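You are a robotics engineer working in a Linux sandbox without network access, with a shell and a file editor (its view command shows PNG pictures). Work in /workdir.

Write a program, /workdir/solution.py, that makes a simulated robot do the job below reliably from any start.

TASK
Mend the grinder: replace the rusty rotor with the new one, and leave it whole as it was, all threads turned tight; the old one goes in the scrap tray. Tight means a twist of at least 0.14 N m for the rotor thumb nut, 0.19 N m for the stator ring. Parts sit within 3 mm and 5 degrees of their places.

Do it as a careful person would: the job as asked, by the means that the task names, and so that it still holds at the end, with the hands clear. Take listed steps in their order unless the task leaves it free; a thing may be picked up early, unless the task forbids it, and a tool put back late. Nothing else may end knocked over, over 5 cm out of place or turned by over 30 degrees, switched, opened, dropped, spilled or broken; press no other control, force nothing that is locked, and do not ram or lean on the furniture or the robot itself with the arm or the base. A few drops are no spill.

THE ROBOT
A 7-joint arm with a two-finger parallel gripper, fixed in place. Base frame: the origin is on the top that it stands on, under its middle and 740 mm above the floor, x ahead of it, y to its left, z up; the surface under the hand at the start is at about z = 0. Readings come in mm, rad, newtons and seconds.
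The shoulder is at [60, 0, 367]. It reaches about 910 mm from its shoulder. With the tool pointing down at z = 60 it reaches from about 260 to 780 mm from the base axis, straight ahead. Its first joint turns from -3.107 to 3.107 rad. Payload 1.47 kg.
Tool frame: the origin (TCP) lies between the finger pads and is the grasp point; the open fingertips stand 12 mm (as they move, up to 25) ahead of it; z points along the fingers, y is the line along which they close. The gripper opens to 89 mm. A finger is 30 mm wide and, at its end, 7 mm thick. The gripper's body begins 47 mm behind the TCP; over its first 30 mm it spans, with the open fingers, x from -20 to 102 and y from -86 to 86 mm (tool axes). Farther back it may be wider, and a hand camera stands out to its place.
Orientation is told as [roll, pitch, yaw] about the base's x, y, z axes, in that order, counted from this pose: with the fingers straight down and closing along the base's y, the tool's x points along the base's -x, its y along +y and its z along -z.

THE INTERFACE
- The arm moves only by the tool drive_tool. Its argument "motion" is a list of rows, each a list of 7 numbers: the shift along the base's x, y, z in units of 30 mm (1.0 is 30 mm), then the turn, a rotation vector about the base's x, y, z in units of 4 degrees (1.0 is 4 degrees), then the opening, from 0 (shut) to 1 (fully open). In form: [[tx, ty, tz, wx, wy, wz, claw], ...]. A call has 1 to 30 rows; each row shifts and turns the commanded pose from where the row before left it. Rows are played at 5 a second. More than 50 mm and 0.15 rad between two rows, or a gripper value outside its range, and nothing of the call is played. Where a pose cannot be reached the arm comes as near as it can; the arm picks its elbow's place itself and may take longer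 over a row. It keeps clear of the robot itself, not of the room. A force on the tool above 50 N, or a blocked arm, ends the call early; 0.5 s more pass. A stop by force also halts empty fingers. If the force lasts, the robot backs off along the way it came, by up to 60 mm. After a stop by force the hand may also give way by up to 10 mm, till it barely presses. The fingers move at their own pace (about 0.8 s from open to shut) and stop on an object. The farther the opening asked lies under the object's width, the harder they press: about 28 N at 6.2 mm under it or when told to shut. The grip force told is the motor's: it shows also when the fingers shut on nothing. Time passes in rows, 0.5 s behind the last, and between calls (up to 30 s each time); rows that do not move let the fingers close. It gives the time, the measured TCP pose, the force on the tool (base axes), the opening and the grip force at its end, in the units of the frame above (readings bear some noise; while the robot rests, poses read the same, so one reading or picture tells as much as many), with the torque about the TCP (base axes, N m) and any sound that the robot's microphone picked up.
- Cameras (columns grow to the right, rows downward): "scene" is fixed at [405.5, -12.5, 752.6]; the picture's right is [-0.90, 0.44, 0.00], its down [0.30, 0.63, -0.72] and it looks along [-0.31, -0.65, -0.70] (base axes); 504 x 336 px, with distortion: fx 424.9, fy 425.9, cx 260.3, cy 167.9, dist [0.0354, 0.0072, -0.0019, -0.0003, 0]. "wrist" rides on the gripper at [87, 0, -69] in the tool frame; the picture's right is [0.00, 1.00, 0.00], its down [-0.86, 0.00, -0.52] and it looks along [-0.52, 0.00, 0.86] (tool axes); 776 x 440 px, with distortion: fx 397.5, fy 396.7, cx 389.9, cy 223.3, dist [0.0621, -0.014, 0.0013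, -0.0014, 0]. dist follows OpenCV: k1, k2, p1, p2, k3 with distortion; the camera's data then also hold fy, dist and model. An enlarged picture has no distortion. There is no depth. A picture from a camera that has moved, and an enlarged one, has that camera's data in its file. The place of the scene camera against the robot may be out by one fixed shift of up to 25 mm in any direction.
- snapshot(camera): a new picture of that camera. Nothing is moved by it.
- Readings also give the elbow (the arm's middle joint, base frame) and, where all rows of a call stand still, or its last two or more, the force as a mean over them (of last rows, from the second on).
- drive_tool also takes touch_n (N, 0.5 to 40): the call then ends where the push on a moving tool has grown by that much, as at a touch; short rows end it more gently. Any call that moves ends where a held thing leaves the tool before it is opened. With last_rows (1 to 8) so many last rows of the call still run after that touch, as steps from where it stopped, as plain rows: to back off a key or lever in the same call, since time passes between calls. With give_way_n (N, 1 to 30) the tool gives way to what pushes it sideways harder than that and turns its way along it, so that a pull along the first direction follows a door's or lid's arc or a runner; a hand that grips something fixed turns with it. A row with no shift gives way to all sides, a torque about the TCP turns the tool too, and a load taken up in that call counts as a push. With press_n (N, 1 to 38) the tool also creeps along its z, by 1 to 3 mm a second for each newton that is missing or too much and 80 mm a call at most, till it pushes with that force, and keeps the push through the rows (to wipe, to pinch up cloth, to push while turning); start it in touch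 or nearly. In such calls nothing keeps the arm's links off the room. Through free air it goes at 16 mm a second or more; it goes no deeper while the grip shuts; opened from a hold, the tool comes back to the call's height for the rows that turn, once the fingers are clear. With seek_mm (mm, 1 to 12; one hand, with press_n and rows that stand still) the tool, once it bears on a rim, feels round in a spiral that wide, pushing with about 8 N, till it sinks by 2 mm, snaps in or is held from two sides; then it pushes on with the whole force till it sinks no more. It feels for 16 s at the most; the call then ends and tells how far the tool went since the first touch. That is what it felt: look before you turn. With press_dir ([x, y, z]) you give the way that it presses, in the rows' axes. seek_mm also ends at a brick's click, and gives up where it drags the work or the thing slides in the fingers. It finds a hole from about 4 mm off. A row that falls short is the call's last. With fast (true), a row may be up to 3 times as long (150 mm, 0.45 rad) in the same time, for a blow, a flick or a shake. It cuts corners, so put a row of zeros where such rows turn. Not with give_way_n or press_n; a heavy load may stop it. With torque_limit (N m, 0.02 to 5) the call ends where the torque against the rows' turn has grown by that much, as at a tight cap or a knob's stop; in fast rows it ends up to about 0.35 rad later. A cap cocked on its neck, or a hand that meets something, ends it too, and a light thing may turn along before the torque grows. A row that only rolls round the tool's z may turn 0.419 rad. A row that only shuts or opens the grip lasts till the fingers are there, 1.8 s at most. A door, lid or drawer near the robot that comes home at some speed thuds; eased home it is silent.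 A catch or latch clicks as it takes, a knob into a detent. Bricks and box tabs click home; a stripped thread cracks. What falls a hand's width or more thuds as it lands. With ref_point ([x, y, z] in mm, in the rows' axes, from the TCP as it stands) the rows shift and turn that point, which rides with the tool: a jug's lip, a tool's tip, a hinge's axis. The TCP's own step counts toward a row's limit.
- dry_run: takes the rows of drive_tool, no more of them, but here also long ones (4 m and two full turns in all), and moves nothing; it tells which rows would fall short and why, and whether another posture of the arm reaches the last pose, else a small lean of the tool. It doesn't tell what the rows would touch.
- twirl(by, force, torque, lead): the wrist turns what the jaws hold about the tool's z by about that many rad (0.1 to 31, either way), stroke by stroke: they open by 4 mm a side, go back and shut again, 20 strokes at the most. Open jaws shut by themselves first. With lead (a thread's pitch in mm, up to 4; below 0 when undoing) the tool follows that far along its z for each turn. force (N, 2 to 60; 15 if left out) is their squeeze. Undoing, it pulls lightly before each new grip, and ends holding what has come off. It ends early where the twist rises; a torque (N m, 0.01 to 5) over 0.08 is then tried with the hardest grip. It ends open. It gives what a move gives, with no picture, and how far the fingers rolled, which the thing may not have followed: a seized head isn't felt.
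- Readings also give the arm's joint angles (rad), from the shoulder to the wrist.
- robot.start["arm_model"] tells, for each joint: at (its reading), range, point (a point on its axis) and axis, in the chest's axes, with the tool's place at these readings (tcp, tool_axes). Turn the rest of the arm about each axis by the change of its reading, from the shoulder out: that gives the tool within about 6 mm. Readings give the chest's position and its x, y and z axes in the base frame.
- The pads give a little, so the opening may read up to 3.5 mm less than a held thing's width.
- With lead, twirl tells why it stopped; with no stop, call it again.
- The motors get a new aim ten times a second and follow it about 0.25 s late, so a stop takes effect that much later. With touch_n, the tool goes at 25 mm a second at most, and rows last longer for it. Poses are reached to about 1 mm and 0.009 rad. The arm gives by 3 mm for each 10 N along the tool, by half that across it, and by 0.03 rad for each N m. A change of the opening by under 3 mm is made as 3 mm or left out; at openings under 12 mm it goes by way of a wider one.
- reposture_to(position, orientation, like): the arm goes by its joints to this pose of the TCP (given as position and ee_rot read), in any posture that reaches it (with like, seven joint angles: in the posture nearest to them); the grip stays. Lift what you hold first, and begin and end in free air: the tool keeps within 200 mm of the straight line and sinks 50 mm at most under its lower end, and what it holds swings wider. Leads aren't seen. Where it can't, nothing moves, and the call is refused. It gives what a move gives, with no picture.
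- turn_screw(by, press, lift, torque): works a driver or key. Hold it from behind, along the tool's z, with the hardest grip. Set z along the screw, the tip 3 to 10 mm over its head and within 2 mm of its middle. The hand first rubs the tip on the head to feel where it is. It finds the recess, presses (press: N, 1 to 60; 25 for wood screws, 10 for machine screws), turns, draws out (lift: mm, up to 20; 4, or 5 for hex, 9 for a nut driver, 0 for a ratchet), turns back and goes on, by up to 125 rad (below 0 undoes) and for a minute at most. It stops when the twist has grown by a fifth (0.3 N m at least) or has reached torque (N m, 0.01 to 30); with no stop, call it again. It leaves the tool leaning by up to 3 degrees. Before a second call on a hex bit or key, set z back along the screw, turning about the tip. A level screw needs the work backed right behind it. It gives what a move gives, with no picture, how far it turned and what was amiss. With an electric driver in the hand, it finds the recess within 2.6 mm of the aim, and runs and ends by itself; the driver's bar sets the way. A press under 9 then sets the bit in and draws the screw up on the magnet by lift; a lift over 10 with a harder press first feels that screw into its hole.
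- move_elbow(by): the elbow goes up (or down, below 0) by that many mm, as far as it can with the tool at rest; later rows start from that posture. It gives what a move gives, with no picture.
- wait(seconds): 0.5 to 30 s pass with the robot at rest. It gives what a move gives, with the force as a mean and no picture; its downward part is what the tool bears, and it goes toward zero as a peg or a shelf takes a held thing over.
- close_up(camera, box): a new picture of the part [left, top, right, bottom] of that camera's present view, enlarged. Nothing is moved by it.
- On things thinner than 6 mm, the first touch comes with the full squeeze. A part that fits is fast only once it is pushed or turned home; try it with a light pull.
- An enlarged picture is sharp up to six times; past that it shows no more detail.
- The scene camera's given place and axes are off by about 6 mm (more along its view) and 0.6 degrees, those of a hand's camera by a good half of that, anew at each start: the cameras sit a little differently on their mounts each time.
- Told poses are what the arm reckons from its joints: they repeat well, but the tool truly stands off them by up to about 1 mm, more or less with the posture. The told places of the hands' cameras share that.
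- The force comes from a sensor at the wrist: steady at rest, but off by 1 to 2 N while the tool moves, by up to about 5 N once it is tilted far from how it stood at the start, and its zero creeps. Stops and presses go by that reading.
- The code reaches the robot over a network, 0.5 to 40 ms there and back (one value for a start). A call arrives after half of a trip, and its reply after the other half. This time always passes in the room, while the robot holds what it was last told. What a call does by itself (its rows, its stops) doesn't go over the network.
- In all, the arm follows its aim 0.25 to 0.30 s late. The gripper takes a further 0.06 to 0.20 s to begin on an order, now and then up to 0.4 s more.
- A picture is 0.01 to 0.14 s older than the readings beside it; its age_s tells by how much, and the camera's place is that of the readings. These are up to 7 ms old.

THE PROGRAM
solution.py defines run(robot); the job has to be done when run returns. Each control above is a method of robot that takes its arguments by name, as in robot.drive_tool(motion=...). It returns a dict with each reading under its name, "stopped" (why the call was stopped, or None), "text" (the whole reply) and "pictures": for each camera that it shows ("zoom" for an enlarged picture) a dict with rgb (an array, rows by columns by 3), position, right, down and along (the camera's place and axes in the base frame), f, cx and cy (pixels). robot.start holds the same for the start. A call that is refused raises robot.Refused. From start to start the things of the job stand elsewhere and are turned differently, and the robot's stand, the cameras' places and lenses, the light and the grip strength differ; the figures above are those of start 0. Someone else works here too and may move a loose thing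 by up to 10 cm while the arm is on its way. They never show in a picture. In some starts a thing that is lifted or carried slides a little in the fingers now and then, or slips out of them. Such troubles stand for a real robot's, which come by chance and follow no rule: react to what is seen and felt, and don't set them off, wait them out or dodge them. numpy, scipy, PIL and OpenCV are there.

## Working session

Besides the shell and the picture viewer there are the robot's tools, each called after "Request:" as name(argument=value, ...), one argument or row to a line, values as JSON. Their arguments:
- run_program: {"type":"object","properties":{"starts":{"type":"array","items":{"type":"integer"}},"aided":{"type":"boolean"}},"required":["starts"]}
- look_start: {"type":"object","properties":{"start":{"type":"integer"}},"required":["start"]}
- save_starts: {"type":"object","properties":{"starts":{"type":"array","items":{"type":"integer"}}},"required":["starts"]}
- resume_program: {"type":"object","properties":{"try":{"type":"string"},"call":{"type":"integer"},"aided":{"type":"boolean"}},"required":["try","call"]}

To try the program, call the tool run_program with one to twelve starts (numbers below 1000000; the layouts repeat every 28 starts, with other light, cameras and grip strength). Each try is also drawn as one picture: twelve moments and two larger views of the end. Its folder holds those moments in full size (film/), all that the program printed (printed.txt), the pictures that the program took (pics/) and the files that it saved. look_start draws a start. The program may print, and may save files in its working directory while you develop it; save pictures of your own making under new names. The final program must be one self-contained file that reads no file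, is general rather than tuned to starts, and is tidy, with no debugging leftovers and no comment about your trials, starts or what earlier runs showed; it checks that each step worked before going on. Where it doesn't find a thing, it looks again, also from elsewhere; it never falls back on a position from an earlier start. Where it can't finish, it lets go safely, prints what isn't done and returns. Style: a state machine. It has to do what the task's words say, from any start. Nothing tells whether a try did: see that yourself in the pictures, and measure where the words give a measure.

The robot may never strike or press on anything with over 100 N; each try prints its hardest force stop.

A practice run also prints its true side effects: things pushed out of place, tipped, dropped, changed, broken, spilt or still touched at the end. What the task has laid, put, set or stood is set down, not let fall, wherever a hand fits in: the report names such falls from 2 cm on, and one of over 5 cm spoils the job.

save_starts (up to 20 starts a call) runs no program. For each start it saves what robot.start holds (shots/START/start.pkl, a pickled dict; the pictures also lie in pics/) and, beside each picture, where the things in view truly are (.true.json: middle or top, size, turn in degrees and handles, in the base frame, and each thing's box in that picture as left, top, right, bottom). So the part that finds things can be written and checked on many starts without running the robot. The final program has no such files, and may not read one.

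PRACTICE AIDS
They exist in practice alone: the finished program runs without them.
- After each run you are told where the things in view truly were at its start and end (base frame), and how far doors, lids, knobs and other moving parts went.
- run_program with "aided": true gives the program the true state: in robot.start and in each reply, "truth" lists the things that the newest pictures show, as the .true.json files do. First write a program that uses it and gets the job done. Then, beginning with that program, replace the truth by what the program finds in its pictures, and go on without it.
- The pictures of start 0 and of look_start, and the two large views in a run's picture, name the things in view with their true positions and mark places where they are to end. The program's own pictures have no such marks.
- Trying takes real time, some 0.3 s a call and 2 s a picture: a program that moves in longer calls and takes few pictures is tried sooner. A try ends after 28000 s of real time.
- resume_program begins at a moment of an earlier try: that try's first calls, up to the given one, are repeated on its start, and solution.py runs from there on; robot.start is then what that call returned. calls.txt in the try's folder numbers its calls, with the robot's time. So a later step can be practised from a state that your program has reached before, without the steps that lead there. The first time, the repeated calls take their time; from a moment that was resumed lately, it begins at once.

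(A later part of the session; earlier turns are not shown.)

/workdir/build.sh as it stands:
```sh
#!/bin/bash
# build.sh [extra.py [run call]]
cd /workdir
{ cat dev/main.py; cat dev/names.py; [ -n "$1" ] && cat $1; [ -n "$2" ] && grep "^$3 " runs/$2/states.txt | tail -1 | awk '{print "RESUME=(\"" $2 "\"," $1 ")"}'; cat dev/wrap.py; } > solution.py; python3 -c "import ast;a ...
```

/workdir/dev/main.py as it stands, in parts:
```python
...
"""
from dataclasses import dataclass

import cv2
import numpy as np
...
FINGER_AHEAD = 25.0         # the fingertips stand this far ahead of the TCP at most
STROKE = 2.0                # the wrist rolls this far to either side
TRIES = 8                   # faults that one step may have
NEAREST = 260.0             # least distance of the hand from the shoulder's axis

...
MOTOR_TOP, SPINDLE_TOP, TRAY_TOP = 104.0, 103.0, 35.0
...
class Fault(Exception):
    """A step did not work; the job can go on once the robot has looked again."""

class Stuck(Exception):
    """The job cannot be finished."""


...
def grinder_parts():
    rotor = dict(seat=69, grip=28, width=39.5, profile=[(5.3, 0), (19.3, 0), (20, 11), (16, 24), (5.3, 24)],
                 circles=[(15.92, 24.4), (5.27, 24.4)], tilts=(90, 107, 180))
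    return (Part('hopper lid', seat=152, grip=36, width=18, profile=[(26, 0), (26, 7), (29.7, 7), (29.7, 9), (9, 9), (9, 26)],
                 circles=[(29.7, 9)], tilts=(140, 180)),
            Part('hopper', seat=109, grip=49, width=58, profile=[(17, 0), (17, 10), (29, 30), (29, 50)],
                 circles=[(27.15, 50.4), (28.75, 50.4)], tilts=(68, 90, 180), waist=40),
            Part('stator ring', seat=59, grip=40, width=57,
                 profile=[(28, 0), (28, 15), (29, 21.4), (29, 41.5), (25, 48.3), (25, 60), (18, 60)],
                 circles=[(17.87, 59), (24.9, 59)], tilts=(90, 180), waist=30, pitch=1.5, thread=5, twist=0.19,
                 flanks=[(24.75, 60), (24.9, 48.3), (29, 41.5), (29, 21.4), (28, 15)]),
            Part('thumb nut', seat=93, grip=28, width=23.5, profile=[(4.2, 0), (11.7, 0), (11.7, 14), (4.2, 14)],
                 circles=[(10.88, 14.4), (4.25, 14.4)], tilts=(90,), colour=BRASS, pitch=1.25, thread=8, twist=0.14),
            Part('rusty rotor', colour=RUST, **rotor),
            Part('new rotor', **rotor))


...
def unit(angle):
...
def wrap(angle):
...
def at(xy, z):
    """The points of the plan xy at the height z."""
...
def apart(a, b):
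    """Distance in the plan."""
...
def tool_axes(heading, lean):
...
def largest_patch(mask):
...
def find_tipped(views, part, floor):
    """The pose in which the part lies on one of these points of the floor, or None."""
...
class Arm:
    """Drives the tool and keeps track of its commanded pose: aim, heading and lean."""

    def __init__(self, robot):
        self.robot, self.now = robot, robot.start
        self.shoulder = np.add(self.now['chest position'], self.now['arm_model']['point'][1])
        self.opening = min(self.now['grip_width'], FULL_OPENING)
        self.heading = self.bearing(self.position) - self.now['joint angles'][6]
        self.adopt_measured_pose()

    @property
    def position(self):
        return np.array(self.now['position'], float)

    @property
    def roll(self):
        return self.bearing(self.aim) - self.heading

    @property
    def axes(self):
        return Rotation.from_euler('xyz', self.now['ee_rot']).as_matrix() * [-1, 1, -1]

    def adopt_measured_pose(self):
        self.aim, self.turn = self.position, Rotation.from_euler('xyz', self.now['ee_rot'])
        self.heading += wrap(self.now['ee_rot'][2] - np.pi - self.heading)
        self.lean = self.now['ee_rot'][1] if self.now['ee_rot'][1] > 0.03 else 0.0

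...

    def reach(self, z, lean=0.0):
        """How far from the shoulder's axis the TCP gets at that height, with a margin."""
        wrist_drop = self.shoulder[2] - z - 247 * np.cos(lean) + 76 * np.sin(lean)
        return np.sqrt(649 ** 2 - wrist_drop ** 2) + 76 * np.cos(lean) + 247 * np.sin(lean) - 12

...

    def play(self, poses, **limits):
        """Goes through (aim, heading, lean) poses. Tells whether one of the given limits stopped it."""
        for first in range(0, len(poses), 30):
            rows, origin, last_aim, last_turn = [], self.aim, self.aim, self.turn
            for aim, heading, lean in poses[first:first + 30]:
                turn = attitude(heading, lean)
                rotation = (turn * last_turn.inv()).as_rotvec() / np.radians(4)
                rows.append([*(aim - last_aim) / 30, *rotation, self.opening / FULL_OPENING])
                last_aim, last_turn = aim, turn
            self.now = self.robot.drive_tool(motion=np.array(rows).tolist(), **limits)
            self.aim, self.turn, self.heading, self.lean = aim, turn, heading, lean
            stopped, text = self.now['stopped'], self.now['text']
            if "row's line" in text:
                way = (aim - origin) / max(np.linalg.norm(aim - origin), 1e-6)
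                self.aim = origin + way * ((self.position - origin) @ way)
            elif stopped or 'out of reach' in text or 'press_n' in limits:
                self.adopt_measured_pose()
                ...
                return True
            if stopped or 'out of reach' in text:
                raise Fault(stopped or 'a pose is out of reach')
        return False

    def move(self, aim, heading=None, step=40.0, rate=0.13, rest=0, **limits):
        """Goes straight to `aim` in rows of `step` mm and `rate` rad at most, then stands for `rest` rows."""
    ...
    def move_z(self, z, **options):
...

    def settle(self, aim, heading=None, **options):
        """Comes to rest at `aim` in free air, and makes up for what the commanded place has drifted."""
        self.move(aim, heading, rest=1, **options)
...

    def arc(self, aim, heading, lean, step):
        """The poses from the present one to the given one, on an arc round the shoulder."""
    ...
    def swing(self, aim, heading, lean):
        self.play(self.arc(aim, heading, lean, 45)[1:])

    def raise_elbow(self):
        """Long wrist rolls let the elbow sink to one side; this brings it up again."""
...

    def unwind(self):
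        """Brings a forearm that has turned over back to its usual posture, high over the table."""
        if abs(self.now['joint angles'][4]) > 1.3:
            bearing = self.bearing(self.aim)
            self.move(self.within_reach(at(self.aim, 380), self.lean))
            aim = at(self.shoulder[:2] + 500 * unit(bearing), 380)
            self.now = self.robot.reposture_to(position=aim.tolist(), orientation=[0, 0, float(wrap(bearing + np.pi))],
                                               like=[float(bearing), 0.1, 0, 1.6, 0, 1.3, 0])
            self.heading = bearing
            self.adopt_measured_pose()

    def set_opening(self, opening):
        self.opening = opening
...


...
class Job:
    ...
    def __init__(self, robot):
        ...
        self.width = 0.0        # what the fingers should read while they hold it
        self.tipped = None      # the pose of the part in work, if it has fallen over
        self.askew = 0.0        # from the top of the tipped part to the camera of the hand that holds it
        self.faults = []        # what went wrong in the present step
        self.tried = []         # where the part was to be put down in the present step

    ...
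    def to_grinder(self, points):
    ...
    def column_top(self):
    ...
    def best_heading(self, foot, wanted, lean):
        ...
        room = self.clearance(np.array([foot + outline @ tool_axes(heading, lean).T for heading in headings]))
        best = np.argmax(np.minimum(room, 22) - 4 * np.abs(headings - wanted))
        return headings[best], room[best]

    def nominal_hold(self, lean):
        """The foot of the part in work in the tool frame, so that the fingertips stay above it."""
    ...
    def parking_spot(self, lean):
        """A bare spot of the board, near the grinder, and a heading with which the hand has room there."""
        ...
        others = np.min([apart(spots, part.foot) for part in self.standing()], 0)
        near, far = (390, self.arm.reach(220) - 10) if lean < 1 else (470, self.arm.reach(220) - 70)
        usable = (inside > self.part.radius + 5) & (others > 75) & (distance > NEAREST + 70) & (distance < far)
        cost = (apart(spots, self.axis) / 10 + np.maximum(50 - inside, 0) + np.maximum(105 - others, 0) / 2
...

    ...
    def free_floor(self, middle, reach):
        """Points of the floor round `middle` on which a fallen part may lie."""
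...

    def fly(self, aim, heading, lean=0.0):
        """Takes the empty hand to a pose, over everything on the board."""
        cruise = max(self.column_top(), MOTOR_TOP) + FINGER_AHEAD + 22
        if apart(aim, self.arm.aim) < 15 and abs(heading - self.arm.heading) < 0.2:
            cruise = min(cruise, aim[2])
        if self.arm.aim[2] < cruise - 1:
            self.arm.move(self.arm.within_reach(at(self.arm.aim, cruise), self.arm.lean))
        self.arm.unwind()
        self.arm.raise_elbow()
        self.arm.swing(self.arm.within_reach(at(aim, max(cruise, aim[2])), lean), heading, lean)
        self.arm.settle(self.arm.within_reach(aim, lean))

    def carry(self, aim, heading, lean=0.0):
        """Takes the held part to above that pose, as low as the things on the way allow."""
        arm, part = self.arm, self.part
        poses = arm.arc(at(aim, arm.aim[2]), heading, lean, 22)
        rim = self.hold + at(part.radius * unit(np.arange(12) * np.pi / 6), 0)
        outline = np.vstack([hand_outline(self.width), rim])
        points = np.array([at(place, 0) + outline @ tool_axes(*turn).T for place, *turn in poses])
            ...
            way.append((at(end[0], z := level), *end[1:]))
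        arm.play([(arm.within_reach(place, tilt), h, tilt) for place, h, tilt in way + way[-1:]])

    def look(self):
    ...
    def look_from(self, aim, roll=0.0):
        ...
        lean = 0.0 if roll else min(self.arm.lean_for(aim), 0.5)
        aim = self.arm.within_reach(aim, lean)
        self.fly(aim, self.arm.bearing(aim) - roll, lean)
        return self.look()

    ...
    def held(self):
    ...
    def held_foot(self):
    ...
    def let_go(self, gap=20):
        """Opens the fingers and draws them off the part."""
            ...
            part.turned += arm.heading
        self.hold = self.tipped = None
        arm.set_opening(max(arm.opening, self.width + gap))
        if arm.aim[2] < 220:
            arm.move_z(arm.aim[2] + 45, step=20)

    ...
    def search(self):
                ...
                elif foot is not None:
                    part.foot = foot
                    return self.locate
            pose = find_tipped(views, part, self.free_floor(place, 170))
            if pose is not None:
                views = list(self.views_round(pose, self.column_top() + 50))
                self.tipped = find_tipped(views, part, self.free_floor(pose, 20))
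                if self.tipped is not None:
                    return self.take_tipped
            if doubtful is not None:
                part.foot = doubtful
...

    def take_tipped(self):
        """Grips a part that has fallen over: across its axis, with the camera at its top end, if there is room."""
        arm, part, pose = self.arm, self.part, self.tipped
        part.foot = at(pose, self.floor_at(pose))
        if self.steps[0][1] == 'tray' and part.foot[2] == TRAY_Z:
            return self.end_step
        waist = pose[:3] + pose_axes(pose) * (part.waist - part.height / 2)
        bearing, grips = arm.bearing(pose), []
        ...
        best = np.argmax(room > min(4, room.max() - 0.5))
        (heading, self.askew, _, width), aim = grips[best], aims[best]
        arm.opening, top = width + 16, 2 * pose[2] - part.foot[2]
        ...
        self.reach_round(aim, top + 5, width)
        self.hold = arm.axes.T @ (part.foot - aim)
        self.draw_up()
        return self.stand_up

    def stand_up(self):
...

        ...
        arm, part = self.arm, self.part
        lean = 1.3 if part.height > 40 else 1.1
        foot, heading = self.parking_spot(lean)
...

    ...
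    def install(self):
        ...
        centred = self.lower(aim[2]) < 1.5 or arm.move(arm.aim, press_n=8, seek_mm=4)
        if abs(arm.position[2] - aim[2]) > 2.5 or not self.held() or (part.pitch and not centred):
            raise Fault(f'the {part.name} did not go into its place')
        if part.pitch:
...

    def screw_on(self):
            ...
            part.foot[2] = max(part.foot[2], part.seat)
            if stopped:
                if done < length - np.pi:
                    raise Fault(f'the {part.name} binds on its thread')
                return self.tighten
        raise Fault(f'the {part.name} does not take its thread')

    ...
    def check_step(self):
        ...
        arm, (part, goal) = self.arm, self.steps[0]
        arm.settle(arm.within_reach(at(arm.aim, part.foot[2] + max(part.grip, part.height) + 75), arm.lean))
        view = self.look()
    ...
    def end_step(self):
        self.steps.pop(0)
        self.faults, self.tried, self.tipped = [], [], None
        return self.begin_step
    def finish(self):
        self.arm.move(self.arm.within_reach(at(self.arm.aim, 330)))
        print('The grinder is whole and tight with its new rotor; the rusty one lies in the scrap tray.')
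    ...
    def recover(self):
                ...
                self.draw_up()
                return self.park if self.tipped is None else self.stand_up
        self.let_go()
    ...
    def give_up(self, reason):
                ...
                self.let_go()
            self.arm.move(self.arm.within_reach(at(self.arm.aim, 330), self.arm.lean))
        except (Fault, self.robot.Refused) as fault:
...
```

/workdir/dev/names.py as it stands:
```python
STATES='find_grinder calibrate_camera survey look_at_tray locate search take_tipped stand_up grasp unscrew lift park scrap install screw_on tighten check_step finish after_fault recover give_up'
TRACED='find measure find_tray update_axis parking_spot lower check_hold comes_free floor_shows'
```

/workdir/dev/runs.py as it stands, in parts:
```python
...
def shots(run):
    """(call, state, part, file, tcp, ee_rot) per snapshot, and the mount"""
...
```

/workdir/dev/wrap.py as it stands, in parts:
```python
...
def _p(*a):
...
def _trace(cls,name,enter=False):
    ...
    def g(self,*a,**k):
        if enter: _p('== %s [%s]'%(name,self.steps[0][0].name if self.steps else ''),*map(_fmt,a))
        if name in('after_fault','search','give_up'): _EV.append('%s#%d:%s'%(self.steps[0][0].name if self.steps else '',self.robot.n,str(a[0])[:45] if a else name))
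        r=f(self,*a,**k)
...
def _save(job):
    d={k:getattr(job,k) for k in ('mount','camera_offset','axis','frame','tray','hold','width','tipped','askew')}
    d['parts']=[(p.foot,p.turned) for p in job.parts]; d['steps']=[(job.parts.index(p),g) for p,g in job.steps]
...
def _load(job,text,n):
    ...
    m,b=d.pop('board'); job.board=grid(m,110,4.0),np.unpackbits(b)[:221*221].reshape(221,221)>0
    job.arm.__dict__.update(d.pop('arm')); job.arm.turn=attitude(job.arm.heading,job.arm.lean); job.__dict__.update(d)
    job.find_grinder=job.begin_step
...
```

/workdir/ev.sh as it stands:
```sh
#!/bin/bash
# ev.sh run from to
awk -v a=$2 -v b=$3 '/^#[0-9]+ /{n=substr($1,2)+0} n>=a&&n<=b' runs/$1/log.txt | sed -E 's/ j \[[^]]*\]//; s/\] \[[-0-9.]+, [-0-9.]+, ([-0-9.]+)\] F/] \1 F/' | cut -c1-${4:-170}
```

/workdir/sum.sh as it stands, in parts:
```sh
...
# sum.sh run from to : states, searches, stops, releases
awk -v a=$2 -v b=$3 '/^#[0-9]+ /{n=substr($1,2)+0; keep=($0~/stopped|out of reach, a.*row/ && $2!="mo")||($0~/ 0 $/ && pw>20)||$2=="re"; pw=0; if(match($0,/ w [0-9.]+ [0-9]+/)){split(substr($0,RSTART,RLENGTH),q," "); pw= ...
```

View /tmp/m.png

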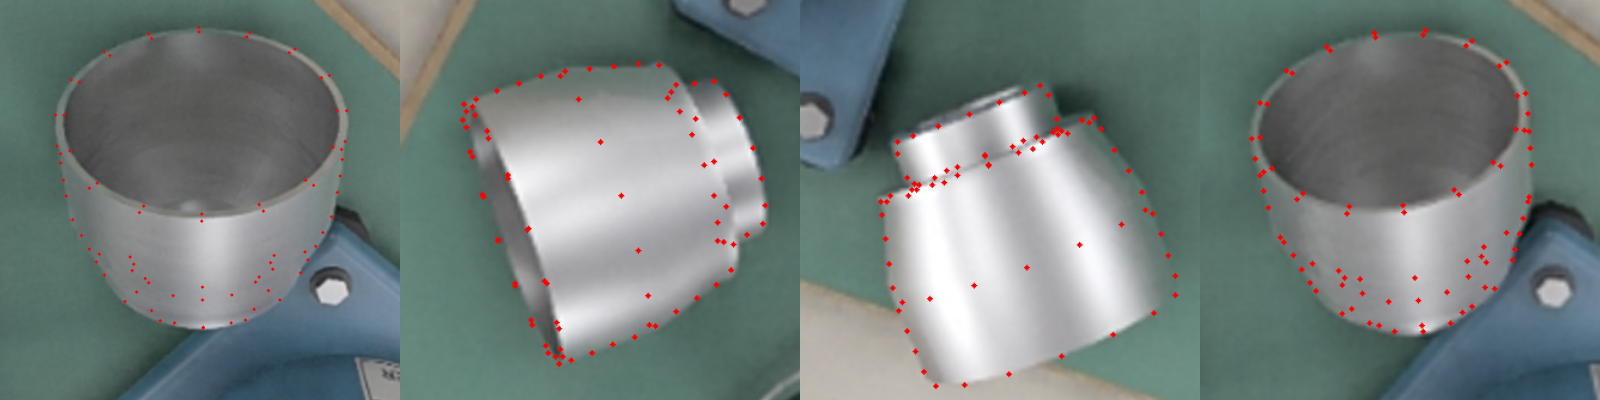

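```bash
cd /workdir && python3 - <<'EOF'
s=open('dev/main.py').read()
def rep(a,b,n=1):
    global s
    assert s.count(a)==n,(s.count(a),a)
    s=s.replace(a,b)
rep("profile=[(17, 0), (17, 10), (29, 30), (29, 50)]","profile=[(24, 10.4), (29, 31), (29, 50), (27.2, 50)]")
rep("tilts=(68, 90, 180)","tilts=(74, 90, 180)")
rep("profile=[(26, 0), (26, 7), (29.7, 7), (29.7, 9), (9, 9), (9, 26)],\n                 circles=[(29.7, 9)], tilts=(140, 180))","profile=[(26, 0), (26, 7), (29.7, 7), (29.7, 9), (9, 26)],\n                 circles=[(29.7, 9)], tilts=(140, 180), waist=8)")
rep("lean = 1.3 if part.height > 40 else 1.1","lean = 1.3 if part.radius > 25 else 1.1")
a=s.index('    def reach(self, z, lean=0.0):'); b=s.index('    def play(self')
s=s[:a]+'''    def reach(self, z, lean=0.0, roll=0.0):
        """How far from the shoulder's axis the TCP gets at that height, with a margin."""
        distances, drop = np.arange(NEAREST, 920), self.shoulder[2] - z
        along = drop * np.cos(lean) + distances * np.sin(lean) * np.cos(roll)
        across = np.sqrt(np.maximum(distances ** 2 + drop ** 2 - along ** 2, 0))
        return distances[np.hypot(along - WRIST[0], across - WRIST[1]) < ARM_LENGTH].max(initial=NEAREST)

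    def lean_for(self, point):
        """The least lean with which the TCP reaches the point."""
        distance = apart(point, self.shoulder)
        return next((lean for lean in np.arange(0, 0.7, 0.05) if self.reach(point[2], lean) >= distance), 0.7)

    def within_reach(self, point, heading=0.0, lean=0.0):
        bearing = self.bearing(point)
        distance = np.clip(apart(point, self.shoulder), NEAREST, self.reach(point[2], lean, bearing - heading))
        return at(self.shoulder[:2] + distance * unit(bearing), point[2])

    def rise_to(self, z):
        """Goes up with the tool turned as it is, and draws in where the reach asks for that."""
        self.move(self.within_reach(at(self.aim, z), self.heading, self.lean))

'''+s[b:]
rep('''NEAREST = 260.0 ''','''WRIST = (247.0, 76.0)       # the wrist lies this far behind the TCP and beside the tool's axis
ARM_LENGTH = 637.0          # from the shoulder to the wrist, with the elbow still a little bent
NEAREST = 260.0 ''')
rep('''        self.play(self.arc(aim, heading, lean, 45)[1:])
''','''        self.follow(self.arc(aim, heading, lean, 45)[1:])

    def follow(self, poses):
        self.play([(self.within_reach(*pose), *pose[1:]) for pose in poses])
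''')
rep('''        if abs(self.now['joint angles'][4]) > 1.3:
            bearing = self.bearing(self.aim)
            self.move(self.within_reach(at(self.aim, 380), self.lean))
''','''        if abs(self.now['joint angles'][2]) > 1.5 or abs(self.now['joint angles'][4]) > 1.3:
            bearing = self.bearing(self.aim)
            self.rise_to(380)
''')
rep('"""Brings a forearm that has turned over back','"""Brings an upper arm or a forearm that has turned over back')
rep("self.arm.move(self.arm.within_reach(at(self.arm.aim, cruise), self.arm.lean))","self.arm.rise_to(cruise)")
rep('''        self.arm.swing(self.arm.within_reach(at(aim, max(cruise, aim[2])), lean), heading, lean)
        self.arm.settle(self.arm.within_reach(aim, lean))
''','''        self.arm.swing(at(aim, max(cruise, aim[2])), heading, lean)
        self.arm.settle(self.arm.within_reach(aim, heading, lean))
''')
rep("arm.play([(arm.within_reach(place, tilt), h, tilt) for place, h, tilt in way + way[-1:]])","arm.follow(way + way[-1:])")
rep('''        aim = self.arm.within_reach(aim, lean)
        self.fly(aim, self.arm.bearing(aim) - roll, lean)
''','''        self.fly(aim, self.arm.bearing(aim) - roll, lean)
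''')
rep("arm.settle(arm.within_reach(at(arm.aim, part.foot[2] + max(part.grip, part.height) + 75), arm.lean))","arm.settle(arm.within_reach(at(arm.aim, part.foot[2] + max(part.grip, part.height) + 75), arm.heading, arm.lean))")
rep("self.arm.move(self.arm.within_reach(at(self.arm.aim, 330)))","self.arm.rise_to(330)")
rep("self.arm.move(self.arm.within_reach(at(self.arm.aim, 330), self.arm.lean))","self.arm.rise_to(330)")
rep('''        best = np.argmax(np.minimum(room, 22)''','''        if lean > 1:
            room[[self.arm.reach(60, lean, roll) < apart(foot, self.arm.shoulder) + 25 for roll in rolls]] = -np.inf
        best = np.argmax(np.minimum(room, 22)''')
rep('''        near, far = (390, self.arm.reach(220) - 10) if lean < 1 else (470, self.arm.reach(220) - 70)
''','''        near, far = 390 if lean < 1 else 470, self.arm.reach(220) - 10
''')
open('dev/main.py','w').write(s)
EOF
grep -n within_reach dev/main.py | cut -c1-140; cut -d' ' -f1 runs/026_start0/states.txt | tr '\n' ' '
cat > dev/x_lay.py <<'EOF'

# practice experiment: lay parts on their side on purpose, then let the program stand them up
def PRE(job):
    order=ORDER
    job.steps=([] if 'RESUME' in globals() else job.steps[:4])+[(getattr(job,n),'board') for n in order]+AFTER(job)
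    park,done=job.park,set()
    def lay():
        arm,part=job.arm,job.part
        k=len(job.steps)-len(AFTER(job))
        if k>len(order) or k<1 or k in done: return park()
        done.add(k)
        lean=1.3 if part.height>40 else 1.2 if part is not job.lid else 1.45
        foot,heading=job.parking_spot(lean); aim=foot-tool_axes(heading,lean)@job.nominal_hold(lean); job.tried=[]
        job.carry(aim,heading); job.carry(aim,heading,lean)
        if part is not job.lid: arm.move_z(24,step=3,touch_n=3)
        job.let_go(); part.foot=foot
        return job.locate
    job.park=lay
ORDER=['hopper','lid']
AFTER=lambda job:[]
EOF
```

```text
403:    def within_reach(self, point, heading=0.0, lean=0.0):
410:        self.move(self.within_reach(at(self.aim, z), self.heading, self.lean))
466:        self.play([(self.within_reach(*pose), *pose[1:]) for pose in poses])
646:        self.arm.settle(self.arm.within_reach(aim, heading, lean))
754:            aim = arm.within_reach(at(place, 330))
772:            aim = arm.within_reach(at(self.axis + shift @ unit(heading + np.array([0, np.pi / 2])), z))
1102:        arm.settle(arm.within_reach(at(arm.aim, part.foot[2] + max(part.grip, part.height) + 75), arm.heading, arm.lean))
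27 43 60 97 156 227 346 435 522 551 578 607 
```

```bash
cd /workdir && ./build.sh dev/x_lay.py 026_start0 435
```

```text
(no output)
```

Request:
resume_program(
  try="runs/026_start0",
  call=435,
  aided=true,
)

```text
start 0: the program ran to its end; ended at 867 s after 85 calls; force stops 0; side effects: none; picture: runs/027_start0/film.png
truly, at the start (base frame, mm): new rotor middle [171.0, -402.0, 21.0], turned -9.0 degrees; grinder hopper middle [230.0, -525.0, 134.0], turned 90.0 degrees; hopper lid middle [230.0, -525.0, 165.0], turned 90.0 degrees; stator ring middle [230.0, -525.0, 89.0], turned 90.0 degrees; scrap top [205.0, -795.0, 13.0], turned 90.0 degrees; grinder leaflet middle [-176.0, -641.0, 133.0], turned 107.0 degrees
truly, at the end (base frame, mm): new rotor middle [238.0, -294.0, 21.0], turned -116.0 degrees; grinder hopper middle [286.0, -373.0, 34.0], turned -157.0 degrees; hopper lid middle [254.0, -647.0, 22.0], turned 89.0 degrees; rotor thumb nut middle [93.0, -342.0, 16.0], turned -120.0 degrees; stator ring middle [189.0, -389.0, 39.0], turned 144.0 degrees; rusty rotor middle [230.0, -525.0, 81.0], turned 90.0 degrees; scrap top [205.0, -795.0, 13.0], turned 90.0 degrees; colloid grinder middle [173.0, -532.0, 56.0], turned 90.0 degrees; scrap tray middle [205.0, -795.0, 22.0], turned 90.0 degrees; grinder kit board middle [185.0, -525.0, 5.0], turned 90.0 degrees
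Not finished: there is no room on the board. Still to do: hopper lid to the board
t 867 hopper#454:search; hopper lid#516:there is no room on the board
```

```bash
cd /workdir && cat > dev/x_nut.py <<'EOF'

def PRE(job):
    job.arm=Arm(job.robot); job.arm.shoulder=np.array([60,0,366.9]); job.arm.heading=-2.131+np.pi; job.arm.adopt_measured_pose()
    job.nut.foot=np.array([269,-265,9.]); job.steps=[(job.nut,'grinder')]
    tight=job.tighten
    def t2():
        r=tight(); print(job.robot.T['rotor thumb nut']); return r
    job.tighten=t2
EOF
./build.sh dev/x_nut.py 026_start0 156
```

```text
(no output)
```

Request:
resume_program(
  try="runs/025_start0",
  call=189,
  aided=true,
)

```text
start 0: the program ran to its end; ended at 616 s after 222 calls; force stops 0; side effects: none; picture: runs/028_start0/film.png
truly, at the start (base frame, mm): new rotor middle [171.0, -402.0, 21.0], turned -9.0 degrees; grinder hopper middle [230.0, -525.0, 134.0], turned 90.0 degrees; hopper lid middle [230.0, -525.0, 165.0], turned 90.0 degrees; stator ring middle [230.0, -525.0, 89.0], turned 90.0 degrees; scrap top [205.0, -795.0, 13.0], turned 90.0 degrees; grinder leaflet middle [-176.0, -641.0, 133.0], turned 107.0 degrees
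truly, at the end (base frame, mm): new rotor middle [171.0, -402.0, 21.0], turned -9.0 degrees; grinder hopper middle [142.0, -645.0, 34.0], turned 91.0 degrees; hopper lid middle [254.0, -645.0, 22.0], turned 89.0 degrees; rotor thumb nut middle [74.0, -694.0, 16.0], turned 176.0 degrees; stator ring middle [270.0, -373.0, 39.0], turned 158.0 degrees; rusty rotor middle [230.0, -525.0, 81.0], turned 90.0 degrees; scrap top [205.0, -795.0, 13.0], turned 90.0 degrees; colloid grinder middle [173.0, -532.0, 56.0], turned 90.0 degrees; grinder leaflet middle [-176.0, -641.0, 133.0], turned 107.0 degrees; scrap tray middle [205.0, -795.0, 22.0], turned 90.0 degrees; grinder kit board middle [185.0, -525.0, 5.0], turned 90.0 degrees
Not finished: the thumb nut did not go into its place. Still to do: thumb nut to the grinder
t 616 thumb nut#174:the thumb nut did not go into its place; thumb nut#198:the thumb nut did not go into its place; thumb nut#222:the thumb nut did not go into its place; thumb nut#246:the thumb nut did not go into its place; thumb nut#270:the thumb nut did not go into its place; thumb nut#294:the thumb n
```

```bash
cd /workdir && ./ev.sh 028_start0 165 176 230 | grep -v snapshot; echo; grep -A14 "== install \[thumb" runs/023_start7/log.txt | sed -E 's/ j \[[^]]*\]//' | cut -c1-250 | tail -7; python3 - <<'EOF'
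exec(open('/workdir/dev/t_tip.py').read())
def crop(run,state,part,k=0):
    s=[s for s in shots('runs/'+run)[0] if s[1]==state and s[2]==part][k]; im=cv2.imread(s[3]); m=cv2.inRange(cv2.cvtColor(im,cv2.COLOR_BGR2HSV),(14,90,60),(32,255,255)); m=largest_patch(cv2.morphologyEx(m,cv2.MORPH_OPEN,np.ones((5,5)))); y,x=np.argwhere(m).mean(0).astype(int)
    return cv2.resize(im[y-60:y+60,x-60:x+60],None,fx=4,fy=4,interpolation=cv2.INTER_CUBIC)
cv2.imwrite('/tmp/m.png',np.hstack([crop('025_start0','grasp','thumb nut',1),crop('025_start0','grasp','thumb nut',2),crop('025_start0','locate','thumb nut',1),crop('025_start0','check_step','thumb nut',-1)]))
EOF
```

```text
#165 dr5 t303 [269.0, -264.0, 37.0] -2.348 F [0.2, 0.0, -0.1] Tz -0.01 w 43.6 0 
#166 dr1 t304 [269.1, -264.2, 36.9] -2.348 F [0.28, 0.19, -0.02] Tz -0.01 w 24.0 28 
   . measure ((10.88, 14.40), (4.25, 14.40)) [269.3, -264.12, 8.9] -> [269.93, -263.41, 10.63] 
   . check_hold -> . [0.96, -0.0, 26.28]
== lift [thumb nut]
#168 dr2 t305 [268.9, -263.5, 44.4] -2.348 F [0.6, -0.2, -0.4] Tz -0.02 w 24.0 27 
      ~ rotor thumb nut [268.0, -264.0, 24.0] tilt 180 yaw -134.0 rel [-0.9, -0.5, -20.4]
== install [thumb nut]
#169 dr25 t311 [229.4, -525.3, 141.5] -2.394 F [-0.2, -0.3, -0.9] Tz -0.01 w 24.0 28 
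      ~ rotor thumb nut [229.0, -526.0, 121.0] tilt 180 yaw -137.0 rel [-0.4, -0.7, -20.5]
   . measure ((10.88, 14.40), (4.25, 14.40)) [230.2, -524.63, 115.22] -> [231.19, -523.86, 116.68] 
   . check_hold -> . [2.22, 0.0, 24.83]
#171 dr2 t312 [228.1, -526.2, 133.4] -2.403 F [0.0, 0.4, -0.4] Tz -0.02 w 24.0 28 
      ~ rotor thumb nut [228.0, -526.0, 112.0] tilt 180 yaw -137.0 rel [-0.1, 0.2, -21.4]
   . settle 1 [0.04, 0.68, -0.43]
#172 dr1 t312 [228.3, -526.3, 133.8] -2.402 F [0.01, 0.14, -0.42] Tz -0.02 w 24.0 28 
      ~ rotor thumb nut [228.0, -526.0, 113.0] tilt 180 yaw -137.0 rel [-0.3, 0.3, -20.8]
#173 dr10 t314 [228.9, -526.7, 131.9] -2.402 F [0.0, 0.6, 0.3] Tz -0.01 w 24.0 28 stopped in row 4: touch
      ~ rotor thumb nut [229.0, -527.0, 111.0] tilt 180 yaw -137.0 rel [0.1, -0.3, -20.9]
   . lower 125.83 -> 6.07 
#174 dr1 t319 [231.1, -524.2, 121.1] -2.401 F [-1.47, 0.82, 6.12] Tz -0.01 w 24.0 28 the tool went since the first touch: [2.0, 3.0, -10.7] | stopped in row 1: it sank and bears again, or is held from two sides;M
      ~ rotor thumb nut [231.0, -525.0, 100.0] tilt 180 yaw -137.0 rel [-0.1, -0.8, -21.1]
== after_fault [thumb nut] the thumb nut did not go into its place
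== recover [thumb nut]
#175 dr5 t321 [230.9, -523.8, 127.5] -2.401 F [-0.8, -0.3, -0.2] Tz -0.02 w 24.0 28 
      ~ rotor thumb nut [231.0, -524.0, 107.0] tilt 180 yaw -137.0 rel [0.1, -0.2, -20.5]
   . comes_free -> True 
#176 dr2 t322 [231.0, -524.7, 136.0] -2.403 F [-0.1, -0.5, -0.1] Tz -0.02 w 24.0 28 
      ~ rotor thumb nut [231.0, -525.0, 115.0] tilt 180 yaw -137.0 rel [0.0, -0.3, -21.0]
== park [thumb nut]
   . parking_spot 0.00 -> ([269.41, -261.37, 9.0], 0.70) 

   . settle 1 [0.29, 0.4, -0.66]
#223 dr1 t324 [230.3, -523.0, 135.4] [0.0, 0.0, -2.4] F [0.08, -0.4, -0.15] Tz -0.01 w 24.0 28 
#224 dr10 t326 [230.4, -523.7, 128.1] [0.002, 0.0, -2.4] F [0.3, -0.2, 0.8] Tz -0.01 w 24.0 28 stopped in row 7: touch
      ~ rotor thumb nut [230.0, -525.0, 108.0] tilt 0 yaw -136.0 rel [-0.4, -1.3, -20.1]
   . lower 127.86 -> 0.24 
== screw_on [thumb nut]
#225 dr1 t327 [230.4, -523.6, 128.1] [0.004, -0.002, -2.4] F [0.6, -2.7, 1.3] Tz 0.0 w 24.0 28 
```

View /tmp/m.png

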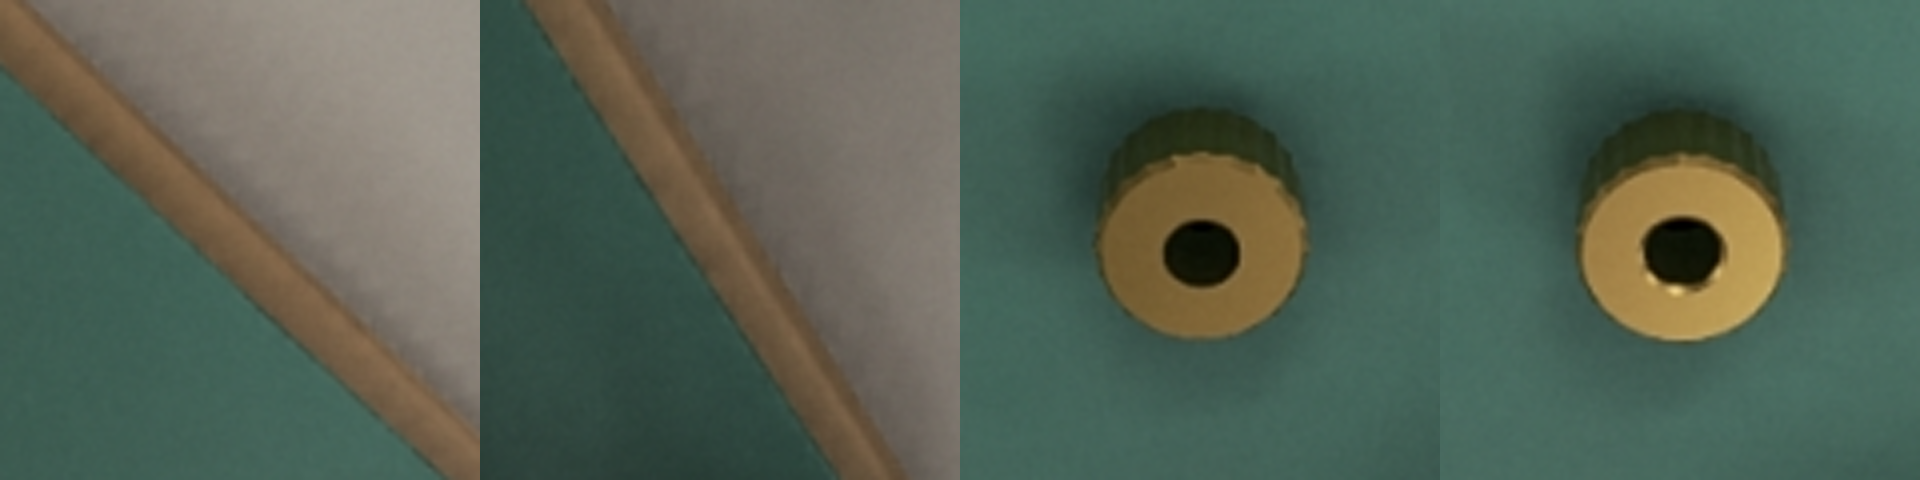

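```bash
cd /workdir && python3 - <<'EOF'
s=open('dev/main.py').read()
def rep(a,b,n=1):
    global s
    assert s.count(a)==n,(s.count(a),a)
    s=s.replace(a,b)
rep("TRIES = 8 ","TRIES = 10")
rep("lean = 1.3 if part.radius > 25 else 1.1","lean = 1.3 if part.radius > 25 else 1.2")
rep('''        self.tipped = None      # the pose of the part in work, if it has fallen over
        self.askew = 0.0        # from the top of the tipped part to the camera of the hand that holds it
''','''        self.askew = None       # if it is held tipped: the turn from its top end to the camera's side of the hand
        self.top_way = 0.0      # where the top of the part that was put down tipped last pointed
''')
rep("self.hold = self.tipped = None","self.hold = self.askew = None")
rep("self.faults, self.tried, self.tipped = [], [], None","self.faults, self.tried = [], []")
rep('''                self.tipped = find_tipped(views, part, self.free_floor(pose, 20))
                if self.tipped is not None:
                    return self.take_tipped
''','''                pose = find_tipped(views, part, self.free_floor(pose, 20))
                if pose is not None:
                    return partial(self.take_tipped, pose)
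''')
rep('''from dataclasses import dataclass
''','''from dataclasses import dataclass
from functools import partial
''')
rep("def take_tipped(self):","def take_tipped(self, pose):")
rep("        arm, part, pose = self.arm, self.part, self.tipped\n","        arm, part = self.arm, self.part\n")
rep('''        waist = pose[:3] + pose_axes''','''        if part is self.nut and np.cos(pose[3] - self.top_way) < 0:     # both its ends look alike
            pose[3] += np.pi
        waist = pose[:3] + pose_axes''')
rep('''        (heading, self.askew, _, width), aim = grips[best], aims[best]''','''        (heading, askew, _, width), aim = grips[best], aims[best]''')
rep('''        self.hold = arm.axes.T @ (part.foot - aim)
''','''        self.hold, self.askew = arm.axes.T @ (part.foot - aim), askew
''')
rep('''        part.foot = foot
        return self.locate

    def grasp''','''        part.foot, self.top_way = foot, heading
        return self.locate

    def grasp''')
rep("return self.park if self.tipped is None else self.stand_up","return self.park if self.askew is None else self.stand_up")
rep('''        if abs(arm.position[2] - aim[2]) > 2.5 or not self.held() or (part.pitch and not centred):
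''','''        rise = arm.position[2] - aim[2]
        if part is self.nut and rise < -2.5:
            self.askew = 0.0
            raise Fault(f'the {part.name} is upside down and slides over its thread')
        if abs(rise) > 2.5 or not self.held() or (part.pitch and not centred):
''')
open('dev/main.py','w').write(s)
w=open('dev/wrap.py').read()
w=w.replace("'width','tipped','askew')","'width')").replace("job.__dict__.update(d)","d.pop('askew',0); job.__dict__.update(d)")
open('dev/wrap.py','w').write(w)
EOF
sed -i 's/foot,heading=job.parking_spot(lean); aim/foot,heading=job.parking_spot(min(lean,1.3)); aim/' dev/x_lay.py
./build.sh dev/x_nut.py 026_start0 156
```

```text
(no output)
```

Request:
resume_program(
  try="runs/025_start0",
  call=189,
  aided=true,
)

```text
start 0: the program ran to its end; ended at 447 s after 99 calls; force stops 0; side effects: none; picture: runs/029_start0/film.png
truly, at the start (base frame, mm): new rotor middle [171.0, -402.0, 21.0], turned -9.0 degrees; grinder hopper middle [230.0, -525.0, 134.0], turned 90.0 degrees; hopper lid middle [230.0, -525.0, 165.0], turned 90.0 degrees; stator ring middle [230.0, -525.0, 89.0], turned 90.0 degrees; scrap top [205.0, -795.0, 13.0], turned 90.0 degrees; grinder leaflet middle [-176.0, -641.0, 133.0], turned 107.0 degrees
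truly, at the end (base frame, mm): new rotor middle [171.0, -402.0, 21.0], turned -9.0 degrees; grinder hopper middle [142.0, -645.0, 34.0], turned 91.0 degrees; hopper lid middle [254.0, -645.0, 22.0], turned 89.0 degrees; rotor thumb nut middle [230.0, -525.0, 107.0], turned 95.0 degrees; stator ring middle [270.0, -373.0, 39.0], turned 158.0 degrees; rusty rotor middle [230.0, -525.0, 81.0], turned 90.0 degrees; scrap top [205.0, -795.0, 13.0], turned 90.0 degrees; colloid grinder middle [173.0, -532.0, 56.0], turned 90.0 degrees; grinder kit board middle [185.0, -525.0, 5.0], turned 90.0 degrees; scrap tray middle [205.0, -795.0, 22.0], turned 90.0 degrees
The hand could not draw back: a pose is out of reach.
Not finished: a pose is out of reach. Still to do: thumb nut to the grinder
t 447 thumb nut#173:the thumb nut is upside down and slides over ; thumb nut#184:search; thumb nut#234:a pose is out of reach; thumb nut#239:a pose is out of reach; thumb nut#241:a pose is out of reach; thumb nut#243:a pose is out of reach; thumb nut#245:a pose is out of reach; thumb nut#247:a pose is out
```

```bash
cd /workdir && ./sum.sh 029_start0 173 236 170; grep -E "^#(21[0-9]|22[0-9]|23[0-6]) " runs/029_start0/log.txt | grep -v snapshot | sed -E 's/ F .* j / j /; s/out of reach, approached as far as the arm can//; s/\] \[[-0-9.]+, /] [/' | cut -c1-190
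```

```text
#173 dr1 [230.1, -525.2, 121.2] [0.002, -0.009, -2.4] j [-1.0, 0.6, -0.3, 1.9, 0.2, 0.7, -2.1] w 24.0 28 the tool went since the first touch: [3.3, 3.3, -10.8] | it sank 
      ~ rotor thumb nut [231.0, -525.0, 100.0] tilt 180 rel [0.9, 0.2, -21.2]
== after_fault [thumb nut] the thumb nut is upside down and slides over its thread
== stand_up [thumb nut]
   . parking_spot 1.20 -> ([301.41, -229.37, 9.0], 0.74) 
#178 dr13 [293.6, -236.8, 31.5] [-0.005, 1.197, -2.403] j [-1.6, 0.9, 0.3, 2.2, 0.8, 1.1, -2.9] w 24.0 28 touch
      ~ rotor thumb nut [309.0, -223.0, 25.0] tilt 111 rel [15.4, 13.8, -6.5]
#179 dr1 [293.2, -237.5, 31.4] [-0.005, 1.197, -2.403] j [-1.6, 0.9, 0.3, 2.2, 0.8, 1.1, -2.9] w 44.0 0 
      ~ rotor thumb nut [303.0, -224.0, 21.0] tilt 90 rel [9.8, 13.5, -10.4]
== search [thumb nut]
   . find_tipped thumb nut 3513 [303.11, -224.67, 20.7, 3.87, 1.57] (0.72) 2.1s
   . find_tipped thumb nut 45 [302.61, -224.67, 20.7, 3.9, 1.57] (0.75) 1.3s
== take_tipped [thumb nut] [302.61, -224.67, 20.7, 3.9, 1.57]
== stand_up [thumb nut]
   . parking_spot 1.20 -> ([269.41, -261.37, 9.0], -1.90) 
#214 dr15 [273.2, -250.8, 32.7] [0.0, 1.197, 1.25] j [1.2, 1.6, -0.7, 2.6, 0.6, 0.4, 1.8] w 23.2 28 touch
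      ~ rotor thumb nut [268.0, -263.0, 20.0] tilt 21 rel [-5.2, -12.2, -12.7]
#215 dr1 [273.2, -250.8, 32.7] [0.0, 1.197, 1.25] j [1.2, 1.6, -0.7, 2.6, 0.6, 0.4, 1.8] w 43.2 0 
      ~ rotor thumb nut [269.0, -260.0, 16.0] tilt 0 rel [-4.2, -9.2, -16.7]
#232 dr10 [229.4, -525.8, 128.5] [-0.005, 0.0, -2.402] j [-0.9, 1.4, -1.2, 1.0, -2.0, -1.4, 0.6] w 23.2 28 touch
      ~ rotor thumb nut [230.0, -525.0, 108.0] tilt 0 rel [0.6, 0.8, -20.5]
#234 dr10 [230.2, -523.9, 128.0] [-0.002, 0.002, 1.375] j [-0.8, 1.6, -1.6, 1.1, -1.6, -1.6, 3.1] w 23.2 28 OOR: row 7 (row 7: joint 7 at its end (1 is at the shoulder); 
      ~ rotor thumb nut [230.0, -525.0, 107.0] tilt 0 rel [-0.2, -1.1, -21.0]
== after_fault [thumb nut] a pose is out of reach
#235 dr5 [230.2, -523.9, 128.0] [-0.002, 0.004, 1.377] j [-0.8, 1.6, -1.6, 1.1, -1.6, -1.6, 3.1] w 23.2 28 touch
#210 dr1 t384 [307.3, -219.8, 37.5] [0.002, -2.386] j [-0.8, 0.4, 0.0, 2.7, -0.2, 0.1, -1.3] w 23.2 28 
#211 dr2 t385 [307.9, -220.2, 45.5] [0.002, -2.386] j [-0.8, 0.3, 0.1, 2.7, -0.2, 0.1, -1.3] w 23.2 28 
#212 dr25 t390 [273.4, -251.0, 65.6] [-0.002, 1.248] j [-0.4, 0.3, -0.4, 2.7, 0.5, 0.2, 0.7] w 23.2 28 
#213 dr11 t393 [272.9, -251.6, 67.4] [1.199, 1.25] j [1.3, 1.5, -0.8, 2.6, 0.6, 0.4, 1.8] w 23.2 28 
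#214 dr15 t396 [273.2, -250.8, 32.7] [1.197, 1.25] j [1.2, 1.6, -0.7, 2.6, 0.6, 0.4, 1.8] w 23.2 28 stopped in row 14: touch
#215 dr1 t398 [273.2, -250.8, 32.7] [1.197, 1.25] j [1.2, 1.6, -0.7, 2.6, 0.6, 0.4, 1.8] w 43.2 0 
#216 dr3 t399 [272.4, -250.9, 77.9] [1.197, 1.25] j [1.3, 1.5, -0.8, 2.7, 0.6, 0.4, 1.8] w 43.2 0 
#217 dr2 t400 [273.0, -250.6, 151.6] [1.196, 1.25] j [1.4, 1.4, -1.0, 2.8, 0.6, 0.5, 1.6] w 43.2 0 
#218 mo t402 [272.6, -251.2, 150.8] [1.199, 1.248] j [0.9, 0.6, -1.1, 2.7, -1.1, 0.8, 2.8] w 43.2 0 
#219 dr23 t409 [268.6, -263.0, 151.5] [0.002, -2.433] j [0.1, 0.9, -1.4, 2.3, -2.0, -1.1, 0.4] w 43.2 0 
#220 dr2 t410 [268.5, -262.1, 111.7] [0.004, -2.435] j [0.1, 0.9, -1.3, 2.3, -1.9, -1.0, 0.4] w 43.2 0 
#221 dr2 t411 [269.8, -261.9, 111.9] [0.004, -2.435] j [0.1, 0.9, -1.3, 2.3, -1.9, -1.0, 0.4] w 43.2 0 
#223 dr2 t412 [268.5, -261.4, 60.0] [0.002, -2.436] j [-0.0, 1.0, -1.2, 2.3, -1.8, -0.9, 0.3] w 43.2 0 
#224 dr5 t414 [268.5, -261.1, 37.2] [0.004, -2.435] j [-0.1, 1.0, -1.1, 2.3, -1.7, -0.9, 0.2] w 43.2 0 
#225 dr1 t415 [268.5, -261.1, 37.0] [0.004, -2.435] j [-0.1, 1.0, -1.1, 2.3, -1.7, -0.9, 0.2] w 23.2 28 
#227 dr2 t416 [268.8, -261.2, 44.9] [0.004, -2.435] j [-0.0, 1.0, -1.1, 2.3, -1.7, -0.9, 0.3] w 23.2 28 
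#228 dr25 t421 [229.3, -526.4, 142.5] [-0.001, -2.403] j [-0.9, 1.3, -1.2, 1.0, -2.0, -1.4, 0.6] w 23.2 28 
#230 dr2 t422 [228.7, -526.5, 135.3] [-0.001, -2.403] j [-0.9, 1.4, -1.2, 1.0, -2.0, -1.4, 0.6] w 23.2 28 
#231 dr1 t423 [228.8, -526.6, 135.6] [-0.001, -2.402] j [-0.9, 1.4, -1.2, 1.0, -2.0, -1.4, 0.6] w 23.2 28 
#232 dr10 t425 [229.4, -525.8, 128.5] [0.0, -2.402] j [-0.9, 1.4, -1.2, 1.0, -2.0, -1.4, 0.6] w 23.2 28 stopped in row 7: touch
#233 dr1 t426 [229.4, -525.8, 128.5] [0.0, -2.402] j [-0.9, 1.4, -1.2, 1.0, -2.0, -1.4, 0.6] w 23.2 28 
#234 dr10 t428 [230.2, -523.9, 128.0] [0.002, 1.375] j [-0.8, 1.6, -1.6, 1.1, -1.6, -1.6, 3.1] w 23.2 28 : row 7 (row 7: joint 7 at its end (1 is at the shoulder); short by 1.0 mm and 0.297 
#235 dr5 t430 [230.2, -523.9, 128.0] [0.004, 1.377] j [-0.8, 1.6, -1.6, 1.1, -1.6, -1.6, 3.1] w 23.2 28 stopped in row 5: touch
#236 dr1 t430 [230.2, -523.9, 128.0] [0.004, 1.377] j [-0.8, 1.6, -1.6, 1.1, -1.6, -1.6, 3.1] w 23.2 28 
```

```bash
cd /workdir && python3 - <<'EOF'
s=open('dev/main.py').read()
def rep(a,b,n=1):
    global s
    assert s.count(a)==n,(s.count(a),a)
    s=s.replace(a,b)
rep('''class Stuck(Exception):''','''class OutOfReach(Fault):
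    """The arm fell short of a pose."""


class Stuck(Exception):''')
rep('''from dataclasses import''','''from contextlib import suppress
from dataclasses import''')
rep('''            if stopped or 'out of reach' in text:
                raise Fault(stopped or 'a pose is out of reach')
''','''            if stopped:
                raise Fault(stopped)
            if 'out of reach' in text:
                raise OutOfReach('a pose is out of reach')
''')
rep('''    def rise_to(self, z):
        """Goes up with the tool turned as it is, and draws in where the reach asks for that."""
        self.move(self.within_reach(at(self.aim, z), self.heading, self.lean))

''','')
rep('''    def settle(self''','''    def rise_to(self, z, **options):
        """Goes up with the tool turned as it is, as far as the joints allow that."""
        for _ in range(8):
            with suppress(OutOfReach):
                return self.move(self.within_reach(at(self.aim, z), self.heading, self.lean), **options)
        raise Fault('the hand does not get up')

    def settle(self''')
a=s.index('    def unwind(self):'); b=s.index('    def set_opening(')
s=s[:a]+'''    def unwind(self):
        """Brings the arm back to its usual posture, high over the table."""
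        bearing = self.bearing(self.aim)
        self.rise_to(380)
        self.now = self.robot.reposture_to(position=at(self.shoulder[:2] + 500 * unit(bearing), 380).tolist(),
                                           orientation=[0, 0, float(wrap(bearing + np.pi))],
                                           like=[float(bearing), 0.1, 0, 1.6, 0, 1.3, 0])
        self.heading = bearing
        self.adopt_measured_pose()

'''+s[b:]
rep('''    def adopt_measured_pose(self):''','''    @property
    def twisted(self):
        """Whether the upper arm or the forearm has turned over, or is about to."""
        return abs(self.now['joint angles'][2]) > 1.5 or abs(self.now['joint angles'][4]) > 1.3 or self.lean > 1

    def adopt_measured_pose(self):''')
a=s.index('    def fly(self'); b=s.index('    def carry(')
s=s[:a]+'''    def fly(self, aim, heading, lean=0.0):
        """Takes the empty hand to a pose, over everything on the board."""
        arm = self.arm
        cruise = max(self.column_top(), MOTOR_TOP) + FINGER_AHEAD + 22
        if apart(aim, arm.aim) < 15 and abs(heading - arm.heading) < 0.2:
            cruise = min(cruise, aim[2])
        if arm.aim[2] < cruise - 1:
            arm.rise_to(cruise)
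        for _ in range(2):
            if arm.twisted:
                arm.unwind()
            arm.raise_elbow()
            arm.swing(at(aim, max(cruise, aim[2])), heading, lean)
            if not arm.twisted:
                break
        arm.settle(arm.within_reach(aim, heading, lean))

'''+s[b:]
rep("arm.move_z(arm.aim[2] + 45, step=20)","arm.rise_to(arm.aim[2] + 45, step=20)")
open('dev/main.py','w').write(s)
EOF
sed -i "s/^ORDER=.*/ORDER=['lid','nut']/; s/^AFTER=.*/AFTER=lambda job:[(job.nut,'grinder')]/" dev/x_lay.py; ./build.sh dev/x_lay.py 026_start0 156
```

```text
(no output)
```

Request:
resume_program(
  try="runs/026_start0",
  call=156,
  aided=true,
)

```text
start 0: the program ran to its end; ended at 620 s after 232 calls; force stops 0; side effects: none; picture: runs/030_start0/film.png
truly, at the start (base frame, mm): new rotor middle [171.0, -402.0, 21.0], turned -9.0 degrees; grinder hopper middle [230.0, -525.0, 134.0], turned 90.0 degrees; hopper lid middle [230.0, -525.0, 165.0], turned 90.0 degrees; stator ring middle [230.0, -525.0, 89.0], turned 90.0 degrees; scrap top [205.0, -795.0, 13.0], turned 90.0 degrees; grinder leaflet middle [-176.0, -641.0, 133.0], turned 107.0 degrees
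truly, at the end (base frame, mm): new rotor middle [171.0, -402.0, 21.0], turned -9.0 degrees; grinder hopper middle [142.0, -646.0, 34.0], turned 91.0 degrees; hopper lid middle [270.0, -661.0, 22.0], turned -6.0 degrees; rotor thumb nut middle [230.0, -525.0, 100.0], turned 91.0 degrees; stator ring middle [270.0, -373.0, 39.0], turned 156.0 degrees; rusty rotor middle [230.0, -525.0, 81.0], turned 90.0 degrees; scrap top [205.0, -795.0, 13.0], turned 90.0 degrees; colloid grinder middle [173.0, -532.0, 56.0], turned 90.0 degrees; grinder kit board middle [185.0, -525.0, 5.0], turned 90.0 degrees; scrap tray middle [205.0, -795.0, 22.0], turned 90.0 degrees
The grinder is whole and tight with its new rotor; the rusty one lies in the scrap tray.
t 620 thumb nut#214:search; thumb nut#278:the thumb nut is upside down and slides over ; thumb nut#291:search
```

```bash
cd /workdir && cat > dev/x_inject.py <<'EOF'

# practice experiment: the harness itself opens the fingers somewhere high on a carry
NM={'hopper lid':'hopper lid','hopper':'grinder hopper','stator ring':'stator ring','thumb nut':'rotor thumb nut','rusty rotor':'rusty rotor','new rotor':'new rotor'}
def PRE(job):
    arm=job.arm; rng=np.random.default_rng(int(abs(arm.position).sum()*10)+SEED); follow=arm.follow; done=set()
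    def f(poses):
        k=len(job.steps)
        if job.hold is None or k in done or job.faults: return follow(poses)
        done.add(k)
        z=[p[0][2]-job.hold[2] for p in poses]
        ok=[i for i in range(1,len(poses)) if z[i]>70 and max(z[i],z[i-1])>70]
        if not ok or rng.random()>PROB: return follow(poses)
        i=rng.choice(ok); s=rng.random(); a,b=poses[i-1],poses[i]
        follow(poses[:i]+[(a[0]+s*(b[0]-a[0]),b[1],b[2])]*2)
        foot=job.held_foot(); arm.set_opening(job.width+6); arm.move(arm.aim,rest=3)
        job.look(); t=job.robot.T[NM[job.part.name]]
        _p('DROP',job.part.name,'from',job.to_grinder(foot).round(),round(foot[2]),'to',job.to_grinder(t['centre']).round(),t['centre'][2],'tilt',t['tilt'])
        raise Fault('drop')
    arm.follow=f
SEED=0; PROB=0.8
EOF
sed -i "s/if name in('after_fault','search','give_up'): _EV/if name in('after_fault','search','give_up') and not (a and str(a[0])=='drop'): _EV/; s/\[:300\])\$/[:200])/" dev/wrap.py; ./build.sh dev/x_inject.py
```

```text
(no output)
```

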